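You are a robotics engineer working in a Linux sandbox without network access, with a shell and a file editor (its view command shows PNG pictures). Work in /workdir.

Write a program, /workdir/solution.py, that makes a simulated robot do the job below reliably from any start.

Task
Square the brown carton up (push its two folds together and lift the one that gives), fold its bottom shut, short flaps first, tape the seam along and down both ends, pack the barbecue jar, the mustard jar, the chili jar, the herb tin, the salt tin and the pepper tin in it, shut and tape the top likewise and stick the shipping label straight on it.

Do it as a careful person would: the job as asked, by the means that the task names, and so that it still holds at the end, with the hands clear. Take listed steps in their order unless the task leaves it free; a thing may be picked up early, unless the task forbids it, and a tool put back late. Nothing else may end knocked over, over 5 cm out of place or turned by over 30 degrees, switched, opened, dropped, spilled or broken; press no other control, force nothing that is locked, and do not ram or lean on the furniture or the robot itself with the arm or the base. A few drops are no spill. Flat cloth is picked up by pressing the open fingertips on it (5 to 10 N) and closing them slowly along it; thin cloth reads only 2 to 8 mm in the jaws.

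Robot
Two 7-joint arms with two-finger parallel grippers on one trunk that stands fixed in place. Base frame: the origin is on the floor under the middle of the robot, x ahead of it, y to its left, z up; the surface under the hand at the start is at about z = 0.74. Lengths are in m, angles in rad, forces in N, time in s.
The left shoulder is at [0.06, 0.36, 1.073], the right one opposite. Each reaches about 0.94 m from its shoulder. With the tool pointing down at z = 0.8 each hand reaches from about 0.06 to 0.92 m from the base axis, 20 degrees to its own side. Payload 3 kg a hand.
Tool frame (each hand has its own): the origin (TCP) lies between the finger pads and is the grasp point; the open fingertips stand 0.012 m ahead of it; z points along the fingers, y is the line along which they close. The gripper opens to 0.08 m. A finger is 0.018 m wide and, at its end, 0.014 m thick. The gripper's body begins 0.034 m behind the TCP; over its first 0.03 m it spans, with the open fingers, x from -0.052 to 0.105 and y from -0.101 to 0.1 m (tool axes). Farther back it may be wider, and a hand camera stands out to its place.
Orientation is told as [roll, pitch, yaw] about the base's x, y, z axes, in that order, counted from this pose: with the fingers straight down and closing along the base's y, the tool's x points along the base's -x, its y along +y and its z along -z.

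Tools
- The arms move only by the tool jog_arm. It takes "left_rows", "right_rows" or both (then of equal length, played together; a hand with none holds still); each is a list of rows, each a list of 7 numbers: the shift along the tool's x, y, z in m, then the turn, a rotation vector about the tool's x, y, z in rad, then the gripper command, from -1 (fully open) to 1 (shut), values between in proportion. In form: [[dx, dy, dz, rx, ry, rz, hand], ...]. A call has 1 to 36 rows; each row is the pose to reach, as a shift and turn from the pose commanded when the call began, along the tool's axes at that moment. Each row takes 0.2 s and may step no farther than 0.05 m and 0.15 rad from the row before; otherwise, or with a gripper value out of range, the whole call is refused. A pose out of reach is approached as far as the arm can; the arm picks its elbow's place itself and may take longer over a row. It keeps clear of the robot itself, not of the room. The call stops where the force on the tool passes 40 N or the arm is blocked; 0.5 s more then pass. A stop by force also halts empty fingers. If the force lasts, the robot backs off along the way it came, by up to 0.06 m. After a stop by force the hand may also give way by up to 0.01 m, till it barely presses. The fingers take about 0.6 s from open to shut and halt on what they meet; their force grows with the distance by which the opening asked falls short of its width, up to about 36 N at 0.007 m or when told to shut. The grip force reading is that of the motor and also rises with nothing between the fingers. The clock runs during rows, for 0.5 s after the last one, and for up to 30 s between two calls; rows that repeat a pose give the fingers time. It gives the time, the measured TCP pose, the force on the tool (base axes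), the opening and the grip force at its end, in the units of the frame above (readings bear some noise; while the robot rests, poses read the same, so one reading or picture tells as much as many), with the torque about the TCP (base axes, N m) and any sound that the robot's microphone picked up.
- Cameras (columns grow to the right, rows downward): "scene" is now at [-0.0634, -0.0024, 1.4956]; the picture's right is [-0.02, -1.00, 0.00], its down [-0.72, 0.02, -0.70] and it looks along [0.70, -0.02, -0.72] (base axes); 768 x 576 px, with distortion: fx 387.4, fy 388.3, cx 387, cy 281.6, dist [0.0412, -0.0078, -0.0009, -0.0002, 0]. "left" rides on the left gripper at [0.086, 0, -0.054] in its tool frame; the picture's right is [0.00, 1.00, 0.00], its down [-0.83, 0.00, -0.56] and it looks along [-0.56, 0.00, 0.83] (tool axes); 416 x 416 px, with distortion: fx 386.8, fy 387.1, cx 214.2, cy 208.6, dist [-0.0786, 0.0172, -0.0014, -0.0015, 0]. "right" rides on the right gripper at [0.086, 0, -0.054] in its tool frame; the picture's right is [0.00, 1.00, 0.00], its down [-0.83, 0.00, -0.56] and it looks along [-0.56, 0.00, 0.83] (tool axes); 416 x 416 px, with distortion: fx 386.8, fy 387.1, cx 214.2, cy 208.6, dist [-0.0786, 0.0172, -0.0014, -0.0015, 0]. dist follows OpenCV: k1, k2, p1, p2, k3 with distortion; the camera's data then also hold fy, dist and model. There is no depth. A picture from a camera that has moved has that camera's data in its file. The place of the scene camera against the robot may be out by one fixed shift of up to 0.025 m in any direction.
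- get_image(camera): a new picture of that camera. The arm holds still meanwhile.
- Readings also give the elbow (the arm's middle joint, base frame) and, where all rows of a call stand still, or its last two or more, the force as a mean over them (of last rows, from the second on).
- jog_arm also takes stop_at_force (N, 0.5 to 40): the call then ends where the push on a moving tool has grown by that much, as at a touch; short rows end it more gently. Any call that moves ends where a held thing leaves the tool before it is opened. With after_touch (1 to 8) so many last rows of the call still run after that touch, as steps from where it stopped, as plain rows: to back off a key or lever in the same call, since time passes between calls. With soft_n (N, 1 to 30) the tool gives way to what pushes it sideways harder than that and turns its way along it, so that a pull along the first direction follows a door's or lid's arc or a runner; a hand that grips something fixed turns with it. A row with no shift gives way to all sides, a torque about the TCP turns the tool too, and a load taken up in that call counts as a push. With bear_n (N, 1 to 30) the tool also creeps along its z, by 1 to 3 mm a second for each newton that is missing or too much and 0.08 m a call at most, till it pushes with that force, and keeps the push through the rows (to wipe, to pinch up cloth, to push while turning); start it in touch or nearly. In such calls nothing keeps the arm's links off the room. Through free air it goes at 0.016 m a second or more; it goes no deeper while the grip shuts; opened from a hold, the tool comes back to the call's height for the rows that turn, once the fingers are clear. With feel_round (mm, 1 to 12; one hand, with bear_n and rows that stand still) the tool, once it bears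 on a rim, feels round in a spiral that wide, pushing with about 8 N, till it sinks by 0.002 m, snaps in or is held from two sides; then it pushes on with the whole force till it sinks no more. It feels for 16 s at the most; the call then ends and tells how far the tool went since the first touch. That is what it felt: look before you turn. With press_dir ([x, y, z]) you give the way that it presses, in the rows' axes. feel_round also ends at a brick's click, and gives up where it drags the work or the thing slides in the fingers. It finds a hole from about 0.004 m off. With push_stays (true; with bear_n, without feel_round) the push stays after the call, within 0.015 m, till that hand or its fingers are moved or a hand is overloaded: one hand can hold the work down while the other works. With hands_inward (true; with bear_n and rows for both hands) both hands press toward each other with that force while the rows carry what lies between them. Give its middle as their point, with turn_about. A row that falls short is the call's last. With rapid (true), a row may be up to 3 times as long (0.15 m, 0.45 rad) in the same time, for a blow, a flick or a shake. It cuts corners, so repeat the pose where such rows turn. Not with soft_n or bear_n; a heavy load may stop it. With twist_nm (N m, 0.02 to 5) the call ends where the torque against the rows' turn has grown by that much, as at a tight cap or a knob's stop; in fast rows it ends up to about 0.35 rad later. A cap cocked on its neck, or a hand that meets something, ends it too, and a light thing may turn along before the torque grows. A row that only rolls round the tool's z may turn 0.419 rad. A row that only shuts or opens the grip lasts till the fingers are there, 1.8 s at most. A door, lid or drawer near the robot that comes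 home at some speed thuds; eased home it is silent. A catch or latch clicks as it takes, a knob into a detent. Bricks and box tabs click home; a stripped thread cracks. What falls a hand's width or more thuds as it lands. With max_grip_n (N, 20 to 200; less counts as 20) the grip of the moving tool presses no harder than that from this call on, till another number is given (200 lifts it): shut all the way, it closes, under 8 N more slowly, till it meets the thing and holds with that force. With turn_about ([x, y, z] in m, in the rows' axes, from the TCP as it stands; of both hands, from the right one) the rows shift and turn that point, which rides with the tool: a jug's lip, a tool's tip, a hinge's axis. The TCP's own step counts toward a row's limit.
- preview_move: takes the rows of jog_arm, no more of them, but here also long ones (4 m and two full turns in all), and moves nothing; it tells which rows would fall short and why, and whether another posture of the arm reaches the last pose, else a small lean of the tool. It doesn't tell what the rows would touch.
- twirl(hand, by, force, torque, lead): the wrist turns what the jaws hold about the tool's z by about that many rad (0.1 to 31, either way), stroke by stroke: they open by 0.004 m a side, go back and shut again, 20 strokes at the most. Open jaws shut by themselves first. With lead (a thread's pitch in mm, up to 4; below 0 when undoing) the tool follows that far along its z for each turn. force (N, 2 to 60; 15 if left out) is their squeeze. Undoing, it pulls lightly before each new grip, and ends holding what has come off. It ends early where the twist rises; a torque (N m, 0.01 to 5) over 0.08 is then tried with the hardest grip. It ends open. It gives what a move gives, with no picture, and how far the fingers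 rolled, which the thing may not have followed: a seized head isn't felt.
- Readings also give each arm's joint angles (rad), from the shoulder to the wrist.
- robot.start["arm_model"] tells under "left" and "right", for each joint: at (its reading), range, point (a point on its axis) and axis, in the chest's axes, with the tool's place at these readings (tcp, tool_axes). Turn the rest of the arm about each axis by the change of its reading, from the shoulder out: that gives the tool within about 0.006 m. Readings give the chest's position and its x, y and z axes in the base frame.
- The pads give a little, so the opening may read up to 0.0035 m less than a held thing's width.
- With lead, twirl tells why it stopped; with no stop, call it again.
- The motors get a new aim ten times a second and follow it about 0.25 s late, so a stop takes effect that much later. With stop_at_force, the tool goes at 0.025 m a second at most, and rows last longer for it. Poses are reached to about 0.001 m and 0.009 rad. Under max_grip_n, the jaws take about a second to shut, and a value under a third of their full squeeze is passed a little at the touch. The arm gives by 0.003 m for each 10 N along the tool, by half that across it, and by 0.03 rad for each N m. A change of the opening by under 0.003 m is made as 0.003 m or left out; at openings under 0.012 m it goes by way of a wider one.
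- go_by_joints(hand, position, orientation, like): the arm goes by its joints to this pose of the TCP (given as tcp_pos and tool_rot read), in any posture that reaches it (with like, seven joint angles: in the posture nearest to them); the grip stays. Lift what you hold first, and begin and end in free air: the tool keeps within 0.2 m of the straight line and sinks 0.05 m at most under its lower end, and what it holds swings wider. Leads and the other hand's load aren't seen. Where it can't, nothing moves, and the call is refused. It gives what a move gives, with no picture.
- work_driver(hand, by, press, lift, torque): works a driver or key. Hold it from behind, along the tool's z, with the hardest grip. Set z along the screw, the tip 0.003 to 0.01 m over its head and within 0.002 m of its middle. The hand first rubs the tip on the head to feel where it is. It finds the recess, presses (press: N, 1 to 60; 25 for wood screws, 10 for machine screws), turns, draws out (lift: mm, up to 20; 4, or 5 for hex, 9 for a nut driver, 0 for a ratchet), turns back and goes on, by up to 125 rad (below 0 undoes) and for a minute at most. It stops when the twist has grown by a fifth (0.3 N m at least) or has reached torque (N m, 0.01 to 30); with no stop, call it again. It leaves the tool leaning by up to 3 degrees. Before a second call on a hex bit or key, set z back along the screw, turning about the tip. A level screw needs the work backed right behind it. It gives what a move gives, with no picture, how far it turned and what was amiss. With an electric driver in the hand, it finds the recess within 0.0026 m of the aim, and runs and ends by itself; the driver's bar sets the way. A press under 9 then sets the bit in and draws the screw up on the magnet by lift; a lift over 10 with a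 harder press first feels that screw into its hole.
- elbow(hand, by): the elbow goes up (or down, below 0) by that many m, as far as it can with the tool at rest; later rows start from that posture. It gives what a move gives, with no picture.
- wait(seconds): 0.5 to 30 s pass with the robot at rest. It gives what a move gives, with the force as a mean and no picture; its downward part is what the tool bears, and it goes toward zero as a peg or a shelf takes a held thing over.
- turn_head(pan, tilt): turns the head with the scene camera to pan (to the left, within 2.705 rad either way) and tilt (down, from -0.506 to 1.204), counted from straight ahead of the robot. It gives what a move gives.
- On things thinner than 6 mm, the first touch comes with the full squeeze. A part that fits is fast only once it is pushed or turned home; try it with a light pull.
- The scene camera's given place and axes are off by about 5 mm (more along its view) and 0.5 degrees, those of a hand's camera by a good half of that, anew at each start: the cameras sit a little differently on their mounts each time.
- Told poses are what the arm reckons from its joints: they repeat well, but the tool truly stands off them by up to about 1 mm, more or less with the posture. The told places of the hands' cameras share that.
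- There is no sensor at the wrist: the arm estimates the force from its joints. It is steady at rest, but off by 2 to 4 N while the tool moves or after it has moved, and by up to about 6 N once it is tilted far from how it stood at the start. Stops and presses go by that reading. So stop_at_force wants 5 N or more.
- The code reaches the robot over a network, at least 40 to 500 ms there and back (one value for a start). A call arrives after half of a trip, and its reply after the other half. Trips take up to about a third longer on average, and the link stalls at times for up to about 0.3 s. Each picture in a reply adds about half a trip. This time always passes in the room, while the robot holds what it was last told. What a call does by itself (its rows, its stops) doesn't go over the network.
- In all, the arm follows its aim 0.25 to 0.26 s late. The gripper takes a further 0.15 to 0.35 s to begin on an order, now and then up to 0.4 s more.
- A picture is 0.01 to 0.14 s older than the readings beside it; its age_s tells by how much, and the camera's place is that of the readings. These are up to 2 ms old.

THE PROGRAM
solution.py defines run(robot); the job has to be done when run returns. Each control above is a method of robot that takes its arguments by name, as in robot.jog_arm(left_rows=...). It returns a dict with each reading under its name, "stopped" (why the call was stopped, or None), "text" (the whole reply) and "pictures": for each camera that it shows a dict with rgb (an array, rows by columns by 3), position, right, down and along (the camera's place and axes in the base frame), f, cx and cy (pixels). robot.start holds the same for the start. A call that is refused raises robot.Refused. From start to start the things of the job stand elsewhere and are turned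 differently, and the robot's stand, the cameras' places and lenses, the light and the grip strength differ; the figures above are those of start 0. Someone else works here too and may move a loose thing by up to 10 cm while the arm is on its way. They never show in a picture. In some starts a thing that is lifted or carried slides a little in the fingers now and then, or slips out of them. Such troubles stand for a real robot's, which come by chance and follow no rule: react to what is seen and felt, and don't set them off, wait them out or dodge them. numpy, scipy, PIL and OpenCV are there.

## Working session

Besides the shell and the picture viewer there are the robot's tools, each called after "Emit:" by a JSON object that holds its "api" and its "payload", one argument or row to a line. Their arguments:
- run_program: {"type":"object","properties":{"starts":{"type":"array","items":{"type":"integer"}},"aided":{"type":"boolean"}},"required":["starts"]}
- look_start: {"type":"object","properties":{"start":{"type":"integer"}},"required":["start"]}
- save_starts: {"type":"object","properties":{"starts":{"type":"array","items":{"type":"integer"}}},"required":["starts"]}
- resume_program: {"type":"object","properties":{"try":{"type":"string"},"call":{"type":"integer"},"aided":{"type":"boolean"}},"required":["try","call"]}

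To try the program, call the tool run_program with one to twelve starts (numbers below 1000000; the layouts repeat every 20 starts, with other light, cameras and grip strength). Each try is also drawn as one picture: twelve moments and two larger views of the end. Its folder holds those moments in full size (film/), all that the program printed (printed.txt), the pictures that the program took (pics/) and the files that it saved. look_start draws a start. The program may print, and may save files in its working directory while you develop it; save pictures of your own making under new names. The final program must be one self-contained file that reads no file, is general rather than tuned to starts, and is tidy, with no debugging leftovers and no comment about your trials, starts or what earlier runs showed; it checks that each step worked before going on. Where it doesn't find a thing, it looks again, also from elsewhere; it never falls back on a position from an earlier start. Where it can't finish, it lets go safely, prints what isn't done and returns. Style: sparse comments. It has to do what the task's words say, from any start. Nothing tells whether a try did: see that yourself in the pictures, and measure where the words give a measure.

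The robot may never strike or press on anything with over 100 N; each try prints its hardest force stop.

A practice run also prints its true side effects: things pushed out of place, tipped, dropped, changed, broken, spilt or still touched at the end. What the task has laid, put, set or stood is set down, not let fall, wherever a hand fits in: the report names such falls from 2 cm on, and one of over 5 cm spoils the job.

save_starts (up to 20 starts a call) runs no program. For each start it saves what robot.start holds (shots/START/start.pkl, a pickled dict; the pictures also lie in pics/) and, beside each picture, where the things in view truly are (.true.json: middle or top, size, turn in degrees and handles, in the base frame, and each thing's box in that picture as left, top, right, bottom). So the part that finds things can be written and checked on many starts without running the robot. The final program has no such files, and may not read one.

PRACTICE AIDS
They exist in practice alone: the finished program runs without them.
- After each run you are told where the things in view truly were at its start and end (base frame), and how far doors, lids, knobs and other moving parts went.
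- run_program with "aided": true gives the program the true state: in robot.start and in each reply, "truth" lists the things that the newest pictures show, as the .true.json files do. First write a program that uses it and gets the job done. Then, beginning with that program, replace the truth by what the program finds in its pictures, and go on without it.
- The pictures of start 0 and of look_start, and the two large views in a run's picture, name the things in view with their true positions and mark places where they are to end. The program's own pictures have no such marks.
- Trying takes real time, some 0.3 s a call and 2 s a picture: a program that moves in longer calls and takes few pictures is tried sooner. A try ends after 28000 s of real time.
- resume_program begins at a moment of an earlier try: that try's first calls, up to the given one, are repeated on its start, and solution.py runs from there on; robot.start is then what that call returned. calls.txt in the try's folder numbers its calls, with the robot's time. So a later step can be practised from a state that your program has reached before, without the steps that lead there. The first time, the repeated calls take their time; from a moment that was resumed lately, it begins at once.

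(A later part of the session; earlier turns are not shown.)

```bash
cd /workdir && sed -n 461,912p src/40_job.py; cat src/90_run.py
```

```text
            bot.play({"right": [squaring(flat, deg, press)[1] for deg in degrees]})

        left, right = squaring(flat, 2, firm=0.7)
        outside = moved(left, flat.side * 0.022), moved(right, -flat.side * 0.022)
        bot.travel(*(raised(pose, 0.16) for pose in outside))
        bot.go(*(raised(pose, 0.02) for pose in outside))
        bot.go(*outside, step=0.01)
        bot.go(left, right, step=0.003)
        squeeze = (bot.force("left") - bot.force("right")) @ flat.side / 2
        if squeeze < 12:
            raise Trouble("the hands didn't meet the carton's folds")
        firm = min(0.7 + (32 - squeeze) / 40, 1.2)
        rising = [squaring(flat, deg, firm=firm) for deg in np.r_[2, 2, 2, 3.5:14:1.5, 16:107:3]]
        bot.play(dict(zip(HANDS, zip(*rising))))
        bot.go(right=squaring(flat, 107, 0.005)[1], step=0.002)
        p = bot.p["left"]
        bot.go([p + flat.side * 0.03 + Z * 0.02, p + flat.side * 0.07 + Z * 0.1,
                (p + flat.side * 0.22 + Z * 0.24, down(-45))])
        sweep(np.r_[110:134:3], 0.005)
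        bot.wait(28)  # the creases need time to take the bend
        sweep(np.r_[131:99:-3], 0.001)
        sweep(np.r_[98:87:-3], -0.004)
        p = bot.p["right"]
        bot.go(right=[p - flat.side * 0.05 + Z * 0.03, p - flat.side * 0.08 + Z * 0.1], step=0.015)
        self.box = Place(*flat.at(0, FOLD - 0.11 - HALF_L)[:2], flat.heading)
        self.find_tube()

    def move_box(self, start, end, headings, half, rolls=(0, 0), height=None, w=0.07):
        """Pinches the carton at start and leaves it with the pinch at end; it is rolled at that height or, with none, slid."""
        bot, tilt = self.bot, 12
        wide, tight = half + 0.022, half - 0.007

        def key(k, gap, up=0.0, z=None):
            p = (start, end)[k]
            return (*p[:2], p[2] + up if z is None else TABLE + z, headings[k], gap, rolls[k])

        def carry(step, *keys):
            rows = [pinching(k[:3], -Place(0, 0, k[3]).side, k[4], k[5], tilt, w) for k in blend(keys, (step, step, step, 3, 0.004, 6))]
            bot.play(dict(zip(HANDS, zip(*rows))))

        beside = pinching(start, -Place(0, 0, headings[0]).side, wide, rolls[0], tilt, w)
        bot.travel(*(raised(pose, 0.2) for pose in beside))
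        bot.elbows_up()
        bot.go(*beside)
        carry(0.02, key(0, wide), key(0, tight))
        if height:
            carry(0.012, key(0, tight), key(0, tight, 0.02), key(0, tight, z=height), key(1, tight, z=height))
            bot.elbows_up()
            carry(0.012, key(1, tight, z=height), key(1, tight, 0.012))
            carry(0.003, key(1, tight, 0.012), key(1, tight, -0.002))
        else:
            carry(0.008, key(0, tight), key(1, tight))
        carry(0.02, key(1, tight, -0.002), key(1, wide))
        bot.shift(Z * 0.2, Z * 0.2)

    def stand_up(self):
        site, height = self.site, 0.135
        if not self.box.top:
            self.find_tube()
            tube, ahead = self.box, height - HALF_W - CARD
            self.move_box(tube.at(z=height), vec(site.x + ahead, site.y, TABLE + FLAP + CARD / 2 + WALL / 2),
                          (tube.heading, 0), HALF_L + CARD, (55, -35), 0.21, 0.05)
            self.box = Place(site.x, site.y, 90, UPTURNED, STANDING)
        self.find_box()

    def line_up(self):
        """By the two short flaps."""
        bot, site = self.bot, self.site

        def hold(box, w, up=0.0):
            return [(box.at(s * (HALF_L + CARD / 2), 0, 0.061 + up), axes(-Z, s * box.side), w) for s in (1, -1)]

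        self.find_box()
        path = [Place(*k, UPTURNED, STANDING) for k in blend([self.box.key(), site.key()], (0.015, 0.015, 5))]
        bot.travel(*hold(self.box, 0.04, 0.08))
        bot.go(*hold(self.box, 0.04), step=0.02)
        bot.grip(SHUT, SHUT)
        bot.play(dict(zip(HANDS, zip(*(hold(box, SHUT) for box in path)))))
        bot.grip(0.03, 0.03)
        self.box = path[-1]
        self.find_box()
        if self.box.gap(site) > 0.02 or abs(self.box.heading - site.heading) > 6:
            raise Trouble("the carton didn't come along")

    def flip(self):
        site, height = self.site, 0.104
        if self.box.top == UPTURNED:
            self.find_box()
            box = self.box
            self.move_box(box.at(z=height - box.top), site.at(z=UPTURNED - height), (box.heading, site.heading),
                          HALF_W + CARD, (180, 0), 0.2)
            self.box = Place(*site.key(), UPRIGHT, STANDING)
        self.find_box()

    def reseat(self):
        """Slides a carton that has been pushed away back to the work place."""
        box, site = self.box, self.site
        if box.gap(site) > 0.018 or abs(box.heading - site.heading) > 5:
            self.move_box(box.at(z=-0.025), site.at(z=box.top - 0.025), (box.heading, site.heading), HALF_W + CARD)
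            self.box = Place(*site.key(), box.top, box.flaps)
            self.find_box()

    # Flaps

    def flare(self, kind):
        bot = self.bot
        keys = [(12, 0.068, 12), (-60, 0.068, 0), (-108 if kind == "long" else -118, 0.06, 0)]
        arcs = [flap_arc(hinge, keys, inside=True) for hinge in hinges(self.box, kind)]
        bot.travel(*(raised(arc[0], 0.05) for arc in arcs))
        bot.go(*(arc[:1] + arc + arc[-1:] * 8 for arc in arcs), step=0.02)
        bot.go(*(raised(arc[-1], 0.12)[0] + n * 0.025 for arc, (_, n) in zip(arcs, hinges(self.box, kind))))

    def fold_short(self):
        bot, pair, end = self.bot, hinges(self.box, "short"), (104, 0.052, 15)
        arcs = [flap_arc(hinge, [(min(rest, 0) - 3, 0.066, 0), (10, 0.066, 5), (55, 0.062, 10), end])
                for hinge, rest in zip(pair, self.box.flaps[2:])]
        n = min(map(len, arcs))
        arcs = [[arc[k] for k in np.linspace(0, len(arc) - 1, n).round().astype(int)] for arc in arcs]
        outside = [moved(arc[0], -inward * 0.014) for arc, (_, inward) in zip(arcs, pair)]
        bot.travel(*(raised(pose, 0.05) for pose in outside))
        bot.go(*outside, step=0.02)
        bot.go(*arcs, step=0.02)
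        bot.wait(10)
        bot.go(*(flap_arc(hinge, [end, (42, 0.062, 10)]) for hinge in pair))

    def fold_long(self):
        """The left hand keeps the short flaps down until the right long flap lies on them."""
        bot, box = self.bot, self.box
        pair = hinges(box, "long")
        arcs = [closing(hinge, rest - 2, 90) for hinge, rest in zip(pair, box.flaps)]
        outside = [moved(arc[0], -inward * 0.025) for arc, (_, inward) in zip(arcs, pair)]
        if box.flaps[1] < 26:
            holder = [holding(box, deg) for deg in np.linspace(50, 93, 12)]
            bot.travel(raised(holder[0], 0.06), raised(outside[1], 0.07))
            bot.go(raised(holder[0], 0.015), outside[1], step=0.025)
            bot.go(holder, step=0.008)
            bot.go(right=arcs[1], step=0.015)
            bot.go([moved(holder[-1], Z * 0.075 + box.side * 0.015), raised(outside[0], 0.08), outside[0]])
        else:
            bot.travel(*(raised(pose, 0.08) for pose in outside))
            bot.go(outside[0], outside[1:] + arcs[1], step=0.015)
        bot.go(arcs[0], step=0.015)
        bot.wait(25)
        bot.go(*(closing(hinge, 90, 20) for hinge in pair))

    def expect(self, state, what):
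        self.find_box(state)
        if np.any(abs(self.box.flaps - state) > (18, 18, 35, 35)):
            raise Trouble("the flaps aren't " + what)

    def shut(self):
        self.find_box((*self.box.flaps[:2], *np.minimum(self.box.flaps[2:], TUCKED[2:])))
        if self.box.flaps[1] < 26:
            if max(self.box.flaps[:2]) > -42:
                self.flare("long")
                self.expect((*FLARED[:2], *self.box.flaps[2:]), "out of the way")
            if min(self.box.flaps[2:]) < 30:
                self.fold_short()
                self.expect(TUCKED, "tucked in")
        if min(self.box.flaps[:2]) < 26:
            self.fold_long()
            self.expect(FOLDED, "folded")

    def open_top(self):
        self.find_box()
        if max(self.box.flaps[:2]) > -42:
            self.flare("long")
            self.expect((*FLARED[:2], *self.box.flaps[2:]), "open")
        self.flare("short")
        self.expect(OPENED, "open")

    # Tape

    def grip_gun(self, height, lean):
        bot = self.bot
        bot.go(right=(*on_gun(self.gun, 0.074, lean), 0.06))
        bot.go(right=self.gun.at(z=height), stop_at_force=15)
        bot.grip(right=SHUT)
        if not 0.014 < bot.width("right") < 0.028:
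            raise Trouble("missed the tape gun")
        self.gun_home = self.gun_home or self.gun

    def slide_gun(self, to):
        """Moves the gun over the table by the top of its handle, where the hand passes over the label feeder."""
        bot, height = self.bot, FEEDER - 0.03
        self.grip_gun(height, 0)
        bot.go(right=on_gun(to, height, 0), step=0.008, angle=0.06)
        bot.grip(right=0.06)
        self.gun = to

    def feeder_overlap(self, gun):
        s, l = gun.local(self.label.world(lattice(about(0.026, 0.06, 0.01), about(0, 0.06, 0.01), [0])))
        return max(0.0, 0.11 + l[abs(s) < 0.045].max(initial=-1.0))

    def take_gun(self):
        self.find_label()
        self.find_gun()
        aside = self.feeder_overlap(self.gun)
        if aside:
            self.slide_gun(Place(*self.gun.at(0, aside)[:2], self.gun.heading))
            self.find_gun()
        self.grip_gun(GUN_MID, GUN_LEAN)
        self.bot.go(right=self.gun.at(z=self.box.top + 0.13), step=0.03)

    def lift_gun(self):
        """Off whichever face of the carton the roller is at."""
        bot, box = self.bot, self.box
        R = bot.R["right"] @ turn(Y, GUN_LEAN)
        roller = bot.p["right"] + R @ ROLLER
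        (s, l), z = box.local(roller), roller[2] - box.at()[2]
        if abs(l) < HALF_W and z < 0.06:
            rise = max(math.degrees(math.asin(min(R[2, 0], 1))), 52)
            s, z = (s, z + 0.015) if z > 0 else (0.15 if s > 0 else -0.16, z)
            bot.go(right=[gun_pose(box, s, z, rise), moved(gun_pose(box, s, 0.06, rise), -box.side * 0.05)], step=0.025)
        bot.rise(box.at(z=0.1)[2], ["right"])

    def return_gun(self):
        bot, home = self.bot, self.gun_home
        self.lift_gun()
        gun = self.gun = Place(*home.at(0, self.feeder_overlap(home))[:2], home.heading)
        bot.travel(right=on_gun(gun, self.box.top + 0.1))
        bot.go(right=gun.at(z=GUN_MID + 0.018))
        bot.go(right=gun.at(z=GUN_MID - 0.002), step=0.003, stop_at_force=8, may_stop=True)
        bot.grip(right=0.06)
        bot.go(right=gun.at(z=0.074))
        if gun.gap(home) > 0.015:
            self.slide_gun(home)

    def gun_room(self, points):
        return self.room(points, (HALF_L + CARD, HALF_W + CARD))

    def plan_fetch(self):
        """How far to drag a dropped gun till it can be lifted by the handle's end and carried home, and the hand's yaw there."""
        gun, shoulder = self.gun, self.shoulder["right"]
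        outline = gun.world(GUN_POINTS * (1, cos(gun.roll), 1))
        share = np.linspace(0, 1, 10)[:, None]

        def lack(by, yaw):
            tail = gun.at(GUN_TAIL, 0, 0.026) + by
            reach = norm(tail[:2] - shoulder)
            wrist = ring(*(tail[:2] + (shoulder - tail[:2]) * 0.07 / reach), TABLE + 0.22, 0.13)
            return np.maximum([min(self.gun_room(outline), 0.01) - self.gun_room(outline + share[..., None] * by),
                               0.01 - self.gun_room(np.vstack([tail + HAND_POINTS @ down(yaw).T, wrist])),
                               0.1 - self.gun_room(tail + share * (self.gun_home.at(0.1) - tail) + Z * 0.2),
                               0.08 - self.table.local(gun.at(0.07) + by)[0], reach - 0.74, 0.35 - reach,
                               abs(wrapped(yaw - bearing(tail[:2] - shoulder) - 57)) / 1000 - 0.145], 0).sum()

        options = [(by, gun.heading + k) for by in lattice(about(0, 0.3, 0.03), about(0, 0.3, 0.03), [0]) for k in (0, 180)]
        by, yaw = min(options, key=lambda o: 100 * lack(*o) + norm(o[0]))
        if lack(by, yaw) > 0.02:
            raise Trouble("the tape gun lies out of reach")
        return by, yaw

    def touch_gun(self, top, force):
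        bot = self.bot
        yaws = [yaw for yaw in range(-70, 181, 10) if self.gun.roll != 270 or abs(sin(yaw - self.gun.heading)) < 0.5]  # clear of the roller
        yaw = max(yaws, key=lambda yaw: min(self.gun_room(top + HAND_POINTS @ down(yaw).T), 0.03) - abs(yaw) / 1e4)
        bot.travel(right=(np.r_[top[:2], TABLE + 0.3], down(yaw), 0.01))
        bot.go(right=top + Z * 0.025)
        bot.go(right=top, step=0.004, stop_at_force=6, may_stop=True)
        bot.bear("right", force)

    def drag_gun(self, by):
        self.touch_gun(self.gun.at(0.068, 0, 0.056), 12)
        self.bot.shift(right=by, step=0.01, bear_n=12)
        self.gun = Place(*(self.gun.at() + by)[:2], self.gun.heading)

    def tip_gun(self):
        """Rolls a gun that stands on an edge over by the rim of its roll, to the side where there is room."""
        bot, gun = self.bot, self.gun
        side = max((1, -1), key=lambda s: min(self.gun_room(gun.world(lattice((0, 0.064, 0.13), [0.14 * s], [0.03]))), 0))
        self.touch_gun(gun.at(0.064, 0.02 * side, 0.111), 7)
        bot.go(right=[bot.p["right"] + (gun.side * side * sin(a) + Z * (cos(a) - 1)) * 0.111 for a in range(4, 45, 4)], bear_n=7)

    def hang_gun(self, yaw):
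        """Lifted by the handle's end, the gun swings down between the pads; it is then laid on its proper side."""
        bot, gun = self.bot, self.gun
        home = Place(*self.gun_home.at(0, self.feeder_overlap(self.gun_home))[:2], self.gun_home.heading)
        bot.travel(right=(gun.at(GUN_TAIL, 0, 0.27), down(yaw), 0.05))
        bot.go(right=gun.at(GUN_TAIL, 0, 0.06))
        bot.go(right=gun.at(GUN_TAIL, 0, 0.02 if gun.roll else GUN_MID), stop_at_force=15)
        bot.grip(right=SHUT, max_grip_n=20)
        bot.go(right=gun.at(GUN_TAIL, 0, 0.38), step=0.015)
        if bot.width("right") < 0.014:
            raise Trouble("missed the tape gun")
        R = down(yaw + home.heading - gun.heading + gun.roll)
        bot.travel(right=(home.at(0.1, 0, 0.38), R))
        bot.go(right=(home.at(0.1, 0, 0.31), turn(home.side, -40) @ R), angle=0.06)
        bot.go(right=home.at(0.1, 0, 0.25), step=0.005, stop_at_force=5, may_stop=True)
        first = math.degrees(math.asin(min((bot.p["right"][2] - TABLE) / GUN_SPAN, 0.99)))
        head = home.at(0.1 + GUN_SPAN * cos(first))
        bot.go(right=[(head + GUN_SPAN * (Z * sin(up) - home.d * cos(up)), turn(home.side, -40 * up / first) @ R)
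                      for up in np.linspace(first, 6, 24)] + [(home.at(GUN_TAIL, 0, GUN_MID), R)], step=0.015)
        bot.grip(right=0.05, max_grip_n=200)
        self.gun = home

    def recover_gun(self):
        """Brings back a gun that has tumbled out of the hand."""
        if self.gun_astray:
            self.find_box()
            self.park(["left"])
            for _ in range(6):
                self.find_dropped_gun()
                gun, home = self.gun, self.gun_home
                if not gun.roll and gun.gap(home) < 0.1 and abs(wrapped(gun.heading - home.heading)) < 35:
                    self.gun, self.gun_astray = Place(gun.x, gun.y, wrapped(gun.heading)), False
                    return
                if gun.roll % 180:
                    self.tip_gun()
                    continue
                by, yaw = self.plan_fetch()
                if by.any():
                    self.drag_gun(by)
                else:
                    self.hang_gun(yaw)
            raise Trouble("the tape gun doesn't come back")

    def tidy_gun(self):
        def astray():
            self.find_gun()
            return self.gun.gap(self.gun_home) > 0.025 or abs(self.gun.heading - self.gun_home.heading) > 12

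        self.recover_gun()
        if self.gun_home and astray():
            self.take_gun()
            self.return_gun()
            if astray():
                raise Trouble("it isn't in its place")
        self.gun_home = None

    def press_seam(self):
        """Two fingers bring both long flaps down, closing with their arc so that they don't shove the box."""
        bot, box = self.bot, self.box
        rest = min(*box.flaps[:2], 80)
        r = float(np.clip((HALF_W + CARD * cos(rest) - 0.038) / sin(rest), 0.055, 0.072))
        arc = [(box.at(-0.07, 0, TIP + r * cos(deg) + CARD * (sin(deg) - 1)), axes(-Z, -box.d),
                2 * (HALF_W - r * sin(deg) + CARD * cos(deg))) for deg in np.linspace(rest, 93, 16)]
        bot.travel(raised(arc[0], 0.06))
        bot.go(raised(arc[0], 0.012), step=0.02)
        bot.go(arc[0], step=0.005)
        bot.play({"left": [(p, R, w) for (p, R, _), (_, _, w) in zip(arc, arc[1:] + arc[-1:])]})
        bot.bear("left", 16, stays=True)

    def hold_box(self):
        """Beside the seam, out of the gun's way."""
        bot, box = self.bot, self.box
        pose = fingers(box.at(0, 0.06, 0.005), -box.side, 35, 0.075)
        bot.go([bot.p["left"] + Z * 0.03, moved(pose, Z * 0.06 + box.side * 0.05)])
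        bot.go(raised(pose, 0.016), step=0.012)
        bot.go(pose, step=0.004)
        bot.bear("left", 20, stays=True)

    def is_taped(self):
        """Along the seam and down both ends."""
        self.find_box()
        bot, box = self.bot, self.box
        if min(box.flaps) < 68:
            return False
        bot.travel(*((box.at(s * 0.2, 0, 0.13), axes(-Z, s * box.d)) for s in (1, -1)))
        parts = lattice(np.arange(0, 0.116, 0.005), [0], [0]), lattice([HALF_L + CARD], [0], about(-0.026, 0.016, 0.004))
        return all(self.eyes.taped(view, box, part * (s, 1, 1)) > 0.8 for view, s in zip(self.eyes.look(*HANDS), (1, -1)) for part in parts)

    def tape(self):
        bot = self.bot
        self.recover_gun()
        if self.is_taped():
            return
        self.reseat()
        self.stand_beside(self.box)
        self.press_seam()
        self.find_box(CLOSED, "right")
        self.take_gun()
        strip = TapeRun(bot, self.box)
        strip.start()
        self.hold_box()
        strip.along()
        strip.finish()
        self.lift_gun()
        bot.shift(left=Z * 0.1 + self.box.side * 0.05)
        self.return_gun()
        if not self.is_taped():
            raise Trouble("the tape doesn't cover the seam and both ends")

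    # Label

    def take_label(self):
        bot = self.bot
        self.find_label()
        label = self.label
        edge = label_pose(label.at(0.007 - LABEL_L / 2, 0, FEEDER + 0.011), label.heading, 42, 0.04)
        bot.travel(right=moved(edge, Z * 0.08 - label.d * 0.04))
        bot.go(right=[moved(edge, -label.d * 0.04)] * 2 + [edge], step=0.015)
        bot.go(right=[(None, None, w) for w in (0.03, 0.02, 0.01, SHUT, SHUT)])
        bot.go(right=[edge[0] + Z * z - label.d * back for z, back in ((0.02, 0.005), (0.06, 0.01), (0.12, 0.02))], step=0.01)
        view = self.eyes.view("right")
        if np.mean(view.read("dark", label.world(lattice(about(0.02, 0.03, 0.005), both(0.02), [FEEDER]))) < 0.3) > 0.6:
            raise Trouble("it stayed on the feeder")
        self.has_label = True
        bot.travel(right=label_pose(edge[0] + Z * 0.24, label.heading + 20, 90, SHUT))

    def lay_label(self):
        """Its far end first; the left hand pins that while the right one slides off the near end."""
        bot = self.bot
        self.find_box(hand="left")
        box = self.box
        far = box.at(LABEL_L / 2 + 0.008, -0.04)

        def laying(up, pitch, r=0.112):
            return label_pose(far + r * (Z * sin(up) - box.d * cos(up)) - Z * 0.001, box.heading, pitch, SHUT)

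        pin = fingers(far - box.d * 0.02 + Z * 0.003, -box.d, 15)
        aside = moved(pin, Z * 0.1 + box.d * 0.08 + box.side * 0.08)
        bot.travel(right=raised(laying(66, 90), 0.12))
        bot.settle("right", -0.3, 1)
        bot.travel(aside)
        bot.go(right=raised(laying(66, 56), 0.02))
        bot.go(right=[laying(66, 56), laying(45, 56), laying(25, 56, 0.109)], step=0.008)
        bot.go(raised(pin, 0.015))
        bot.go(pin, step=0.005)
        bot.bear("left", 10, stays=True)
        bot.grip(right=0.012)
        self.has_label = False
        bot.shift(right=-box.d * 0.025, step=0.003)
        bot.shift(right=Z * 0.1 - box.d * 0.06)
        bot.go([raised(pin, 0.015), aside])
        bot.go(right=label_pose(bot.p["right"], box.heading, 90, 0.012))
        self.park(["right"])

    def label_on_box(self):
        self.find_box()
        box = self.box
        label = self.eyes.label(self.eyes.look(*HANDS), Place(*box.at(0, -0.04)[:2], box.heading), UPRIGHT, 0.06)
        return label if label and np.all(np.abs(box.local(label.xy)) < (HALF_L, HALF_W)) else None

    def press_label(self, label):
        dabs = []
        for s in about(0, 0.045, 0.015)[::-1]:
            pose = fingers(label.at(s, 0, UPRIGHT), -label.d, 0, 0.025)
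            dabs += [raised(pose, z) for z in (0.008, -0.003, -0.003, 0.008)]
        self.bot.travel(raised(dabs[0], 0.08), parked("right"))
        self.bot.go(raised(dabs[0], 0.01))
        self.bot.go(dabs, step=0.004)

    def stick_label(self):
        if not self.has_label and not self.label_on_box():
            self.take_label()
        if self.has_label:
            self.lay_label()
        self.press_label(Place(*self.box.at(0, -0.04)[:2], self.box.heading))
        label = self.label_on_box()
        if not label or abs(label.heading - self.box.heading) > 6:
            raise Trouble("it doesn't lie straight on the carton")


def run(robot):
    job = Job(robot)
    steps = job.steps()
    for k, (name, step) in enumerate(steps):
        if not job.attempt(name, step):
            print("Not done: " + ", ".join(name for name, _ in steps[k:]))
            return
```

```bash
cd /workdir && cat src/00_base.py src/10_bot.py
```

```text
"""Erects, tapes, packs, shuts and labels a carton with two arms."""
import math
from functools import partial
from itertools import product

import cv2
import numpy as np
from scipy.spatial.transform import Rotation, Slerp

HANDS = ("left", "right")
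X, Y, Z = np.eye(3)
OUTWARD = {"left": Y, "right": -Y}
ELBOW = 0.2  # third joint of the plain posture
TOOL_DOWN = np.diag([-1.0, 1.0, -1.0])
OPEN, SHUT = 0.08, 0.0
TIP, PAD = 0.011, 0.009  # TCP to the finger's end; half a finger's width
HAND_POINTS = np.array([(x, y * s, z) for s in (1, -1) for x, y, z in (
    *((x, y, z) for x in (-0.01, 0.01) for y, z in ((0.038, 0.011), (0.052, 0.011), (0.064, -0.018))),
    *((x, y, -0.035) for x in (-0.025, 0.025) for y in (0.04, 0.07, 0.1)),
    (-0.052, 0.016, -0.045), (0.074, 0.02, -0.05), (0.108, 0.02, -0.05))])
WRIST_POINTS = np.array([(x, y, -0.2) for x in (-0.05, 0.05) for y in (-0.05, 0.05)])

TABLE = 0.74
CARD, FLAP, WALL = 0.0037, 0.083, 0.101
HALF_L, HALF_W = 0.12, 0.085  # the carton's inside
FOLD = HALF_L + HALF_W
UPRIGHT, UPTURNED = 0.1052, 0.1897  # height of the shut end that faces up
ITEMS = {"barbecue jar": 0.074, "mustard jar": 0.074, "chili jar": 0.074,
         "herb tin": 0.058, "salt tin": 0.058, "pepper tin": 0.058}
ITEM_R, GRASP_DEPTH = 0.025, 0.005
STANDING, FLARED, OPENED = (0, 0, 0, 0), (-60, -60, 0, 0), (-60, -60, -67, -67)  # degrees inward: long, then short flaps
TUCKED, FOLDED, CLOSED = (-60, -60, 55, 55), (44, 44, 90, 90), (90, 90, 90, 90)
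ROLLER, ROLLER_R = np.array([-0.1745, -0.034, 0.0]), 0.012  # from the grasp, which lies close to the gun's heavy head
GUN_MID, GUN_LEAN = 0.029, 15  # leaning pads span more of the handle
GUN_SAG = 0.0055  # half of what the roller sinks in a weak grip, till the handle meets the camera
GUN_TAIL, GUN_SPAN = -0.102, 0.289  # a grasp at the handle's end, and from there to the roller's rim
GUN_POINTS = np.array([(a, b, 0.03) for a, b in ((-0.117, 0), (-0.06, 0), (0, 0.03), (0, -0.03), (0.03, 0.065), (0.068, 0.08),
                                                 (0.11, 0.06), (0.09, -0.035), (0.175, -0.046), (0.187, -0.03))])
LABEL_L, LABEL_W, FEEDER = 0.114, 0.076, 0.075


class Trouble(Exception):
    pass


def vec(*a):
    return np.array(a, float)


def norm(v):
    return float(np.linalg.norm(v))


def unit(v):
    return np.asarray(v, float) / norm(v)


def sin(deg):
    return math.sin(math.radians(deg))


def cos(deg):
    return math.cos(math.radians(deg))


def bearing(v):
    return math.degrees(math.atan2(v[1], v[0]))


def wrapped(deg):
    return (deg + 180) % 360 - 180


def turn(axis, deg):
    return Rotation.from_rotvec(unit(axis) * math.radians(deg)).as_matrix()


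def rotvec(R):
    return Rotation.from_matrix(R).as_rotvec()


def axes(z, x):
    z = unit(z)
    x = unit(x - (x @ z) * z)
    return np.column_stack([x, np.cross(z, x), z])


def down(yaw=0.0):
    return turn(Z, yaw) @ TOOL_DOWN


def blend(keys, steps):
    """Tuples between the keys, no farther apart than steps; the first key is left out."""
    out = []
    for a, b in zip(keys, keys[1:]):
        a, b = np.array(a, float), np.array(b, float)
        n = max(1, math.ceil(np.max(np.abs(b - a) / steps) - 1e-6))
        out += [a + (b - a) * k / n for k in range(1, n + 1)]
    return out


class Place:
    """A frame over the table: d ahead along the heading (degrees), side to its left, z from the height top."""

    def __init__(self, x, y, heading=0.0, top=0.0, flaps=None, roll=0):
        self.x, self.y, self.heading = float(x), float(y), float(heading)
        self.top, self.flaps, self.roll = top, flaps, roll
        self.xy = vec(x, y)
        self.d, self.side = vec(cos(heading), sin(heading), 0), vec(-sin(heading), cos(heading), 0)

    def at(self, s=0.0, l=0.0, z=0.0):
        return vec(self.x, self.y, TABLE + self.top + z) + s * self.d + l * self.side

    def world(self, points):
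        return self.at() + points @ np.array([self.d, self.side, Z])

    def local(self, p):
        q = np.asarray(p, float)[..., :2] - (self.x, self.y)
        return q @ self.d[:2], q @ self.side[:2]

    def key(self):
        return self.x, self.y, self.heading

    def gap(self, other):
        return math.hypot(self.x - other.x, self.y - other.y)


class Arm:
    """Kinematics of one arm, in the base frame."""

    def __init__(self, start, hand):
        m = start["arm_model"][hand]
        chest, C = np.array(start["chest position"]), np.array(start["chest axes"]).T
        self.at, self.range = np.array(m["at"]), np.array(m["range"])
        self.point = np.array(m["point"]) @ C.T + chest
        self.axis = np.array([unit(C @ a) for a in m["axis"]])
        self.tcp = C @ m["tcp"] + chest
        self.tool = Rotation.from_matrix(C @ np.array(m["tool_axes"]).T).as_matrix()
        self.cross = [np.cross(np.eye(3), a) for a in self.axis]

    def chain(self, q):
        R, t, points, lines = np.eye(3), np.zeros(3), [], []
        for p, a, K, d in zip(self.point, self.axis, self.cross, q - self.at):
            points.append(R @ p + t)
            lines.append(R @ a)
            S = np.eye(3) + math.sin(d) * K + (1 - math.cos(d)) * K @ K
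            R, t = R @ S, R @ (p - S @ p) + t
        return R @ self.tcp + t, R @ self.tool, np.array(points), np.array(lines)

    def solve(self, p, R, q, rounds=40):
        """Joints for a pose, near q; the third one, which sets the elbow's place, stays as it is."""
        q = np.array(q, float)
        lo, hi = self.range.T + [[0.03], [-0.03]]
        lo[3] = 0.5  # a stretched elbow is singular
        for _ in range(rounds):
            pc, Rc, points, lines = self.chain(q)
            e = np.r_[p - pc, 0.3 * rotvec(R @ Rc.T)]
            if norm(e) < 3e-4:
                break
            J = np.vstack([np.cross(lines, pc - points).T, 0.3 * lines.T])
            W = np.clip(np.minimum(q - lo, hi - q) / 0.4, 0.02, 1) * (np.arange(7) != 2)
            dq = W * (J.T @ np.linalg.solve((J * W) @ J.T + 1e-4 * np.eye(6), e))
            q = np.clip(q + dq * min(1, 0.3 / max(np.abs(dq).max(), 1e-9)), lo, hi)
        return q, norm(e)

    def margin(self, q):
        return np.min(np.minimum(q - self.range[:, 0], self.range[:, 1] - q))

    def unwind(self, q, elbow=ELBOW):
        """Postures of the same tool pose, from q on until the third joint is at elbow."""
        p, R = self.chain(q)[:2]
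        way = [q]
        for third in np.linspace(q[2], elbow, math.ceil(abs(q[2] - elbow) / 0.1) + 1)[1:]:
            q, error = self.solve(p, R, q + vec(-1, 0, 1, 0, 0, 0, 0) * (third - q[2]), 15)
            if error > 0.002 or self.margin(q) < min(0.15, self.margin(way[0]) - 0.02):
                break
            way.append(q)
        return way

    def posture(self, p, R):
        def cost(q, e):
            return 100 * e + 0.3 * abs(q[4]) + 3 * max(0, 0.4 - self.margin(q))
        seeds = ((0, 0), (0, -2.2), (0, 1.6), (1.2, 0.6), (1.2, -1.8), (-1.2, 0.6), (-1.2, -1.8), (2.3, -1), (2.3, 1))
        return min((self.solve(p, R, [0.1, 0.2, ELBOW, 2.1, q5, 1.1, q7]) for q5, q7 in seeds), key=lambda r: cost(*r))[0]


class Bot:
    """Moves the hands through base-frame poses (position, axes, opening); a missing part stays as it is."""

    def __init__(self, robot):
        self.robot, self.last = robot, robot.start
        self.arm = {h: Arm(robot.start, h) for h in HANDS}
        self.p, self.R, self.w = {}, {}, {h: self.width(h) for h in HANDS}
        self.sounds = ""
        self.sync(*HANDS)

    def call(self, name, **kw):
        reply = getattr(self.robot, name)(**kw)
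        if "left_tcp_pos" in reply:
            self.last = reply
        self.sounds += "".join(line for line in reply["text"].splitlines() if "heard" in line)
        return reply

    def heard(self, sound):
        found, self.sounds = sound in self.sounds, ""
        return found

    def pos(self, h):
        return np.array(self.last[h + "_tcp_pos"], float)

    def rot(self, h):
        return Rotation.from_euler("xyz", self.last[h + "_tool_rot"]).as_matrix() @ TOOL_DOWN

    def joints(self, h):
        return np.array(self.last[h + "_joint angles"], float)

    def force(self, h):
        return np.array(self.last[h + "_contact_force"], float)

    def width(self, h):
        return self.last[h + "_grip_width"]

    def sync(self, *hands):
        for h in hands:
            self.p[h], self.R[h] = self.pos(h), self.rot(h)

    def wait(self, seconds):
        self.call("wait", seconds=seconds)

    def play(self, paths, may_stop=False, **kw):
        """Runs one pose a row; tells whether the move was stopped."""
        n = max(map(len, paths.values()))
        paths = {h: list(path) + [path[-1]] * (n - len(path)) for h, path in paths.items()}
        for i in range(0, n, 36):
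            rows = {h + "_rows": [[*(self.R[h].T @ (p - self.p[h])).tolist(), *rotvec(self.R[h].T @ R).tolist(),
                                   float(np.clip(1 - 2 * w / OPEN, -1, 1))] for p, R, w in path[i:i + 36]]
                    for h, path in paths.items()}
            reply = self.call("jog_arm", **rows, **kw)
            for h, path in paths.items():
                self.p[h], self.R[h], self.w[h] = path[i:i + 36][-1]
            if reply["stopped"] or "out of reach" in reply["text"]:
                self.sync(*paths)
                if not may_stop:
                    raise Trouble("a move fell short (%s)" % (reply["stopped"] or "out of reach"))
                return True
        return False

    def line(self, h, way, step, angle):
        p0, R0, w0 = self.p[h], self.R[h], self.w[h]
        rows = []
        for pose in way if isinstance(way, list) else [way]:
            pose = pose if isinstance(pose, tuple) else (pose,)
            p, R, w = (new if new is not None else old for new, old in zip(pose + (None, None), (p0, R0, w0)))
            rv = rotvec(R0.T @ R)
            n = max(1, math.ceil(norm(p - p0) / step), math.ceil(norm(rv) / angle))
            rows += [(p0 + (p - p0) * k / n, R0 @ Rotation.from_rotvec(rv * k / n).as_matrix(), w) for k in range(1, n + 1)]
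            p0, R0, w0 = p, R, w
        return rows

    def go(self, left=None, right=None, step=0.04, angle=0.13, **kw):
        """Straight lines to a pose or through a list of poses."""
        ways = {h: way for h, way in zip(HANDS, (left, right)) if way is not None}
        return self.play({h: self.line(h, way, step, angle) for h, way in ways.items()}, **kw)

    def shift(self, left=None, right=None, **kw):
        return self.go(*(None if by is None else self.p[h] + by for h, by in zip(HANDS, (left, right))), **kw)

    def grip(self, left=None, right=None, **kw):
        return self.go(*(None if w is None else [(None, None, w)] * 2 for w in (left, right)), **kw)

    def rise(self, z, hands=HANDS, **kw):
        low = {h: np.r_[self.p[h][:2], z] for h in hands if self.p[h][2] < z - 0.005}
        if low:
            self.go(**low, **kw)

    def swing(self, h, p, R, w):
        """Rows on a straight line, turning the way the joints would."""
        arm = self.arm[h]
        q0, q1 = arm.unwind(self.joints(h))[-1], arm.posture(p, R)
        f = np.linspace(0, 1, 9)
        Rs = [self.R[h]] + [arm.chain(q0 + (q1 - q0) * s)[1] for s in f[1:-1]] + [R]
        stride = norm(p - self.p[h]) / 8 / 0.045
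        cost = np.r_[0, np.cumsum([max(stride, norm(rotvec(a.T @ b)) / 0.14, 1e-3) for a, b in zip(Rs, Rs[1:])])]
        t = np.minimum(np.linspace(0, cost[-1], math.ceil(cost[-1]) + 1)[1:], cost[-1])
        turns = Slerp(cost, Rotation.from_matrix(Rs))(t).as_matrix()
        return [(self.p[h] + (p - self.p[h]) * s, Rk, w) for s, Rk in zip(np.interp(t, cost, f), turns)]

    def travel(self, left=None, right=None):
        """Through free air to poses that may be turned a long way; the hands keep apart while they turn."""
        goals = {h: (*goal, self.w[h])[:3] for h, goal in zip(HANDS, (left, right)) if goal is not None}

        def spread(p):
            lack = max(0.0, 0.3 - (p["left"][1] - p["right"][1]))
            return {h: p[h] + OUTWARD[h] * lack / len(goals) for h in goals} if lack > 0.01 else None

        start, end = spread(self.p), spread({**self.p, **{h: goal[0] for h, goal in goals.items()}})
        if start:
            self.go(**start, may_stop=True)
        self.play({h: self.swing(h, end[h] if end else p, R, w) for h, (p, R, w) in goals.items()})
        for h in goals:
            self.settle(h)
        self.sync(*goals)
        self.go(**goals)

    def by_joints(self, h, p, R, q):
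        self.call("go_by_joints", hand=h, position=p.tolist(), like=q.tolist(),
                  orientation=Rotation.from_matrix(R @ TOOL_DOWN).as_euler("xyz").tolist())
        self.sync(h)

    def settle(self, h, elbow=ELBOW, slack=4):
        """Brings an elbow that has drifted back, in short steps so that the tool stays put."""
        way, p, R = self.arm[h].unwind(self.joints(h), elbow), self.p[h], self.R[h]
        if len(way) > slack:
            for k in np.linspace(0, len(way) - 1, math.ceil((len(way) - 1) / 6) + 1)[1:]:
                self.by_joints(h, p, R, way[round(k)])

    def elbows_up(self):
        for h in HANDS:
            _, shoulder, _, elbow, wrist = self.arm[h].chain(self.joints(h))[2][:5]
            line = unit(wrist - shoulder)
            if unit(np.cross(line, elbow - shoulder)) @ unit(np.cross(line, Z)) < cos(25):
                self.call("elbow", hand=h, by=0.3)

    def repose(self, h, p, R):
        self.by_joints(h, p, R, self.arm[h].posture(p, R))

    def bear(self, h, force, stays=False):
        """Presses straight down from a touch."""
        self.play({h: [(self.p[h], self.R[h], self.w[h])] * 4}, bear_n=force,
                  press_dir=(self.R[h].T @ -Z).tolist(), push_stays=stays)
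        self.sync(h)
```

```bash
cd /workdir && cat src/20_poses.py src/29_shapes.py src/35_tape.py; cat tools/data.py tools/pic.py; ls runs | tail -15; ls shots
```

```text
def raised(pose, by):
    return (pose[0] + Z * by, *pose[1:])


def moved(pose, by):
    return (pose[0] + by, *pose[1:])


def parked(hand):
    return vec(0.3, 0, 1.13) + OUTWARD[hand] * 0.5, down()


def fingers(tips, inward, lean, w=SHUT):
    """Fingers down, the camera outward, the hand leaning outward; tips is the middle of their ends."""
    R = axes(inward * sin(lean) - Z * cos(lean), -inward)
    return tips - R[:, 2] * TIP, R, w


def on_flap(hinge, inward, deg, r, lean, inside=False):
    """Shut fingers r from the hinge of a flap that is folded deg inward."""
    along, outer = Z * cos(deg) + inward * sin(deg), Z * sin(deg) - inward * cos(deg)
    R = fingers(hinge, inward, lean)[1]
    corner = PAD * abs(R[:, 0] @ outer)
    if inside:
        tips = hinge + r * along - outer * corner
    elif deg >= -lean:
        tips = hinge + r * along + outer * (CARD + corner)
    else:  # the flap's edge rides on the fingers' side
        tips = hinge + FLAP * along + outer * CARD + R[:, 0] * PAD + R[:, 2] * (FLAP - r)
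    return fingers(tips, inward, lean)


def hinges(box, kind):
    """Hinge and inward direction of the left hand's flap and of the right hand's."""
    if kind == "long":
        return [(box.at(0, s * HALF_W, -CARD), -s * box.side) for s in (1, -1)]
    return [(box.at(s * HALF_L, 0, -0.0072), -s * box.d) for s in (1, -1)]


def flap_arc(hinge, keys, inside=False):
    return [on_flap(*hinge, *k, inside) for k in [keys[0]] + blend(keys, (6, 0.01, 6))]


def closing(hinge, start, end):
    """A long flap's arc; the push is far from the hinge where it acts sideways."""
    return [on_flap(*hinge, deg, np.interp(deg, (-62, -10, 40), (0.068, 0.076, 0.056)), np.interp(deg, (-10, 40), (15, 42)))
            for deg in np.linspace(start, end, 2 + int(abs(end - start) / 6))]


def holding(box, deg):
    """The left hand, rolled to lay a finger on the near short flap and the end of its body on the far one.

    The finger follows the flap's arc by closing. Nearer to the hinge it bears harder, which keeps the empty carton from sliding."""
    r, far = (0.053, 0.062) if box.top == UPTURNED else (0.072, 0.07)
    s, z = r * sin(deg) - HALF_L - CARD / 2, r * cos(deg) - 0.0045
    span = far - s
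    roll = math.degrees(math.asin(0.048 / span))
    half = span * cos(roll) - 0.099
    R = fingers(box.at(), -box.side, 10)[1] @ turn(X, roll)
    return box.at(s, 0.049, z) - R @ (PAD, -half, TIP), R, 2 * half


def squaring(flat, deg, press=0.0, firm=1.0):
    """Both hands while the flat carton's walls stand at deg: the left one backs the fold that stays down."""
    u = -flat.side
    wall, out = u * cos(deg) + Z * sin(deg), u * sin(deg) - Z * cos(deg)
    squeeze = firm * np.interp(deg, [2, 6, 12, 25, 40, 80], [0.015, 0.015, 0.008, 0.004, 0.002, 0.0])
    fold = flat.at(0, FOLD - np.interp(deg, [2, 70], [0, 0.11]), CARD)

    lean = np.interp(deg, [42, 72], [0, 27])
    p, R, _ = fingers(fold + Z * (0.017 * sin(lean)), u, lean)
    p = p + R[:, 0] * PAD
    overlap = max((p + R @ corner - fold) @ out + CARD for corner in (vec(-PAD, 0, TIP), vec(-0.052, 0, -0.045)))
    left = p + u * (squeeze - (overlap / sin(deg) if deg > 50 else CARD * sin(deg))), R, 0.05

    lean = np.interp(deg, [20, 95], [8.6, 49])
    off = CARD * max(sin(lean), sin(deg - lean)) + 0.007 * max(0, sin(deg - lean - 90))
    p, R, _ = fingers(fold + u * (2 * HALF_L - squeeze) + wall * (2 * HALF_W - press), -u, -lean)
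    return left, (p + R[:, 0] * (PAD + off) + R[:, 2] * np.interp(deg, [2, 20], [0.0045, 0.006]), R, 0.05)


def pinching(middle, across, half, roll, tilt, w):
    """Level hands with their fingertips on opposite walls, wrists raised; across points from left to right."""
    poses = []
    for z in (across, -across):
        R = turn(across, roll) @ axes(z, Z) @ turn(Y, -tilt * cos(roll))
        poses.append((middle - z * (half + PAD * abs(sin(tilt * cos(roll)))) - R[:, 2] * TIP, R, w))
    return poses


def gun_pose(box, s, z, rise):
    """The gun with its roller at (s, z) over the seam and its handle rise degrees above the way back."""
    R = axes(box.side, Z * sin(rise) - box.d * cos(rise))
    return box.at(s, -GUN_SAG, z) - R @ ROLLER, R @ turn(Y, -GUN_LEAN), SHUT


def on_gun(gun, z, lean=GUN_LEAN):
    return gun.at(z=z), down(gun.heading) @ turn(Y, -lean)


def slot(name):
    """Jars stand in a row on the left, tins on the right; the middle ones come last."""
    k = list(ITEMS).index(name)
    return (-0.077, 0.077, 0.0)[k % 3], (0.044, -0.030)[k // 3]


def packing_lean(name):
    """Over the left row the hand leans so that its camera clears the flap."""
    return -20 if slot(name)[1] > 0 else 0


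def packing(box, name, s, l):
    """The hand sets an item down; at the ends it rolls inward to clear the wall, and the item rights itself."""
    roll = np.clip(s / 0.077, -1, 1) * (12 if "jar" in name else 15)
    up = Z * cos(roll) - box.d * sin(roll)
    foot = box.at(s, l, (0.0072 if s else CARD) - box.top) + Z * 0.025 * abs(sin(roll))
    return foot + up * (ITEMS[name] - GRASP_DEPTH), axes(-up, box.side) @ turn(Y, -packing_lean(name))


def label_pose(p, heading, pitch, w):
    ahead = vec(cos(heading), sin(heading), 0)
    return p, axes(ahead * cos(pitch) - Z * sin(pitch), np.cross(Z, ahead)), w


PAD_OUTLINE = np.array([(x, y, 9.6) for x, y in ((8.2, 30), (8.2, -0.5), (0.2, -0.6), (-4, -0.5), (-7.6, 0.3), (-14, 2.8),
                                                  (-29, 9.1), (-29, 40))]) / 1000  # as the hand's camera sees it
FINGER = lattice((-0.012, 0.012), (-0.001, 0.03), (-0.03, 0.013))
TABLE_DEPTH, TABLE_HALF = 0.7, 0.7


def both(half):
    return -half, half


def drum(s, z, r, half):
    """A cylinder that lies across the heading."""
    return np.vstack([ring(s, z, l, r)[:, [0, 2, 1]] for l in both(half)])


def lying_shape(name, x, y, heading):
    return [Place(x, y, heading).world(drum(0, ITEM_R, ITEM_R, ITEMS[name] / 2 - 0.001))]


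def flat_shape(x, y, heading):
    return [Place(x, y, heading).world(lattice(both(0.1362), both(FOLD - 0.002), (0.001, 0.0115)))]


def walls(*along):
    """Corners of the four walls, which meet at their inner faces."""
    return np.vstack([lattice(both(HALF_L + a), both(HALF_W + CARD - a), along) for a in (0, CARD)])


def tube_shape(x, y, heading, lean):
    l, z, s = walls(*both(0.1362)).T
    return [Place(x, y, heading).world(np.c_[s, l + z * sin(lean), z + HALF_W + CARD])]


def box_shape(top, x, y, heading, skew, *flaps):
    """The flaps are the left and the right long one, then the far and the near short one."""
    parts = [walls(-top, -0.003)]
    long, short = (HALF_W, 0.002, HALF_L - 0.0025), (HALF_L, 0.0062, HALF_W - 0.0025)
    for inward, (off, below, half), deg in zip((-Y, Y, -X, X), (long, long, short, short), flaps):
        frame = [Z * cos(deg) + inward * sin(deg), Z * sin(deg) - inward * cos(deg), np.cross(Z, inward)]
        parts.append(lattice((0, 0.0857), both(CARD / 2), both(half)) @ frame - inward * (off + CARD / 2) - Z * below)
    return [Place(x, y, heading, top).world(part + part[:, 1:2] * X * sin(skew)) for part in parts]


def gun_shape(roll, x, y, heading):
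    """The handle and the roll's hub, most of which is hidden on the gun's other side; on an edge, the handle and the roll."""
    if roll % 180:
        handle, slope = lattice((-0.117, 0.01), both(0.016), (0, 0.021)), 0.17 if roll == 90 else 0.39
        parts = [drum(0.062, 0.056, 0.054, 0.024), handle + (handle[:, :1] + 0.117) * Z * slope]
        parts += [drum(0.138, 0.149, ROLLER_R, 0.024)] * (roll == 270)
    elif roll == 180:
        parts = ring(0.0677, -0.026, 0.054, 0.0352, range(205, 336, 13)), lattice((-0.117, -0.004), both(0.0104), (0.008, 0.038))
    else:
        parts = ring(0.0677, 0.026, 0.058, 0.0352), lattice((-0.117, 0.01), both(0.0104), (0.014, 0.046))
    return [Place(x, y, heading).world(part) for part in parts]


def handle_shape(x, y, heading):
    return [Place(x, y, heading).world(lattice(both(0.06), both(0.012), (0.012, 0.04)))]


def label_shape(z, x, y, heading):
    return [Place(x, y, heading).world(lattice(both(LABEL_L / 2), both(LABEL_W / 2), [z]))]


def table_shape(x, y, heading):
    return [Place(x, y, heading).world(lattice((0, TABLE_DEPTH), both(TABLE_HALF), (-0.025, 0)))]


def finger_shape(p, R, w, outline):
    return [p + (outline + Y * w / 2) * (1, s, 1) @ R.T for s in (1, -1)]


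class TapeRun:
    """One strip: up the far wall, back along the seam and down the near wall.

    A key is (s, z, rise, force, facing): the roller's place, the handle's rise, the push and the degrees by
    which the pressed face's normal is turned from up. The faces are placed by the force that they give."""

    END = HALF_L + CARD
    TAIL = 0.046

    def __init__(self, bot, box):
        self.bot, self.box = bot, box
        self.proud = {90: 0.0, 0: 0.0, -90: 0.0}
        self.key = self.free = self.width = None

    def normal(self, facing):
        return Z * cos(facing) + self.box.d * sin(facing)

    def give(self, rise, facing):
        lever = np.cross(gun_pose(self.box, 0, 0, rise)[0] - self.box.at(), self.normal(facing))
        return 0.0004 + 0.0004 * abs(sin(facing)) + 0.03 * norm(lever) ** 2

    def pose(self, s, z, rise, force, facing):
        s += np.interp(s, [-0.1, 0.1], [-self.proud[-90], self.proud[90]])
        return moved(gun_pose(self.box, s, z + self.proud[0], rise), -self.normal(facing) * force * self.give(rise, facing))

    def roll(self, *keys):
        self.bot.play({"right": [self.pose(*k) for k in blend([self.key, *keys], (0.008, 0.006, 3, 2, 23))]})
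        self.key = keys[-1]

    def felt(self):
        return (self.bot.force("right") - self.free) @ self.normal(self.key[4])

    def pried(self):
        return self.bot.width("right") - self.width

    def push(self, more):
        _, _, rise, _, facing = self.key
        self.proud[facing] -= np.clip(more * self.give(rise, facing), -0.005, 0.005)
        self.roll(self.key)

    def settle(self, slack=1.8):
        """To the key's force, or to less where the handle pries the grip open."""
        eased = False
        for _ in range(7):
            lack = (self.key[3] if self.pried() < 0.0003 else 6) - self.felt()
            if abs(lack) < slack or (lack > 0 and self.pried() > 0.0015):
                return
            if eased and lack > 0:  # friction makes the reading jump when the arm turns back
                return self.push(0.5 * lack)
            self.push(0.8 * lack)
            eased = lack < 0
        raise Trouble("the roller doesn't find the carton")

    def catch(self):
        """Pushes harder till the tape is heard to take."""
        for _ in range(9):
            if self.bot.heard("rip") or self.pried() > 0.0005 or self.felt() > 8:
                return
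            self.push(1.2)
        raise Trouble("the roller doesn't find the carton")

    def start(self):
        bot, wall = self.bot, self.END + ROLLER_R
        self.key = (wall + 0.012, -self.TAIL, 88, 0, 90)
        bot.travel(right=self.pose(wall + 0.012, 0.03, 85, 0, 90))
        bot.settle("right", 0.0, 1)  # turns the shoulder out of the handle's way
        bot.go(right=self.pose(*self.key), step=0.02)
        self.free, self.width, bot.sounds = bot.force("right"), bot.width("right"), ""
        self.roll((wall, -self.TAIL, 90, 5, 90))
        self.catch()
        if self.pried() < 0.0003 and self.felt() < 7:
            self.push(1.2)
        self.roll((wall, -0.018, 90, 5, 90))
        self.catch()
        self.roll((wall, -0.002, 90, 5, 90), (wall - 0.01, ROLLER_R + 0.002, 88, 0, 45), (self.END - 0.009, ROLLER_R + 0.002, 84, 0, 0))
        self.free = np.r_[self.free[:2], min(self.free[2], bot.force("right")[2])]
        self.roll((self.END - 0.009, ROLLER_R, 84, 8, 0))
        self.settle()
        self.roll((self.END - 0.03, ROLLER_R, 80, 8, 0))
        self.settle()
        if not bot.heard("rip"):
            raise Trouble("the tape doesn't take")

    def along(self):
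        for s, rise in ((0.085, 58), (0.02, 48), (-0.05, 44), (0.015 - self.END, 42)):
            self.roll((s, ROLLER_R, rise, 8, 0))
            self.settle()

    def finish(self):
        """The roller comes off the edge before it presses again; it would wedge on it otherwise."""
        bot, wall = self.bot, -self.END - ROLLER_R
        self.roll((-self.END, ROLLER_R, 38, 8, 0), (wall - 0.003, 0.002, 30, 0, -45), (wall - 0.006, -0.012, 25, 0, -90))
        self.free = bot.force("right")
        for z, force in ((-0.012, 6), (-0.03, 6.5), (-self.TAIL, 6.5)):
            self.roll((wall, z, 23, force, -90))
            self.settle()
        bot.heard("snap")
        for rise in (46, 52, 57, 62):
            self.roll((wall, -self.TAIL, rise, 5, -90))
            if bot.heard("snap"):
                break
import pickle,glob,json,numpy as np
def start(s):
    S=pickle.load(open('/workdir/shots/%d/start.pkl'%s,'rb')); T={}
    for f in glob.glob('/workdir/shots/%d/pics/*.true.json'%s):
        d=json.load(open(f))
        for t in (d if isinstance(d,list) else d['things']):
            if 'scene' in f or t['name'] not in T: T[t['name']]=dict(t,scene='scene' in f)
    return S,T
import sys; sys.path.insert(0,'/workdir/tools')
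from vis import *
import json
def load(path):
    d=json.load(open(path+'.json')); d['rgb']=np.array(Image.open(path+'.png').convert('RGB')); return d
def lid(view,name,spots,base=0):
    z=base+ITEMS[name]
    away = np.degrees(np.arctan2(*(spots - view.origin[:2]).T[::-1]))
    pts = np.vstack([ring(0, 0, z, 0.019, range(0, 360, 30)), ring(0, 0, z, 0.008, range(0, 360, 90))])
    place, score = locate([(view, name, True, pts), (view, name, False, ring(0, 0, z, 0.032, range(-105, 106, 15)))], np.c_[spots, away])
    q, share = fit([view], name, lambda x, y: [ring(x, y, TABLE + z, 0.0247)], (place.x, place.y), (0.005, 0.005), (6, 3))
    return q,score,share
094_start75
094_start77
094_start78
095_start100
095_start101
095_start102
095_start103
095_start104
095_start105
095_start106
095_start107
095_start108
095_start109
095_start110
095_start111
0
1
10
1000
1001
1002
1003
1004
1005
1006
1007
1008
1009
1010
1011
1012
1013
1014
1015
1016
1017
1018
1019
11
12
13
14
15
16
17
18
19
2
3
4
5
6
7
8
9
```

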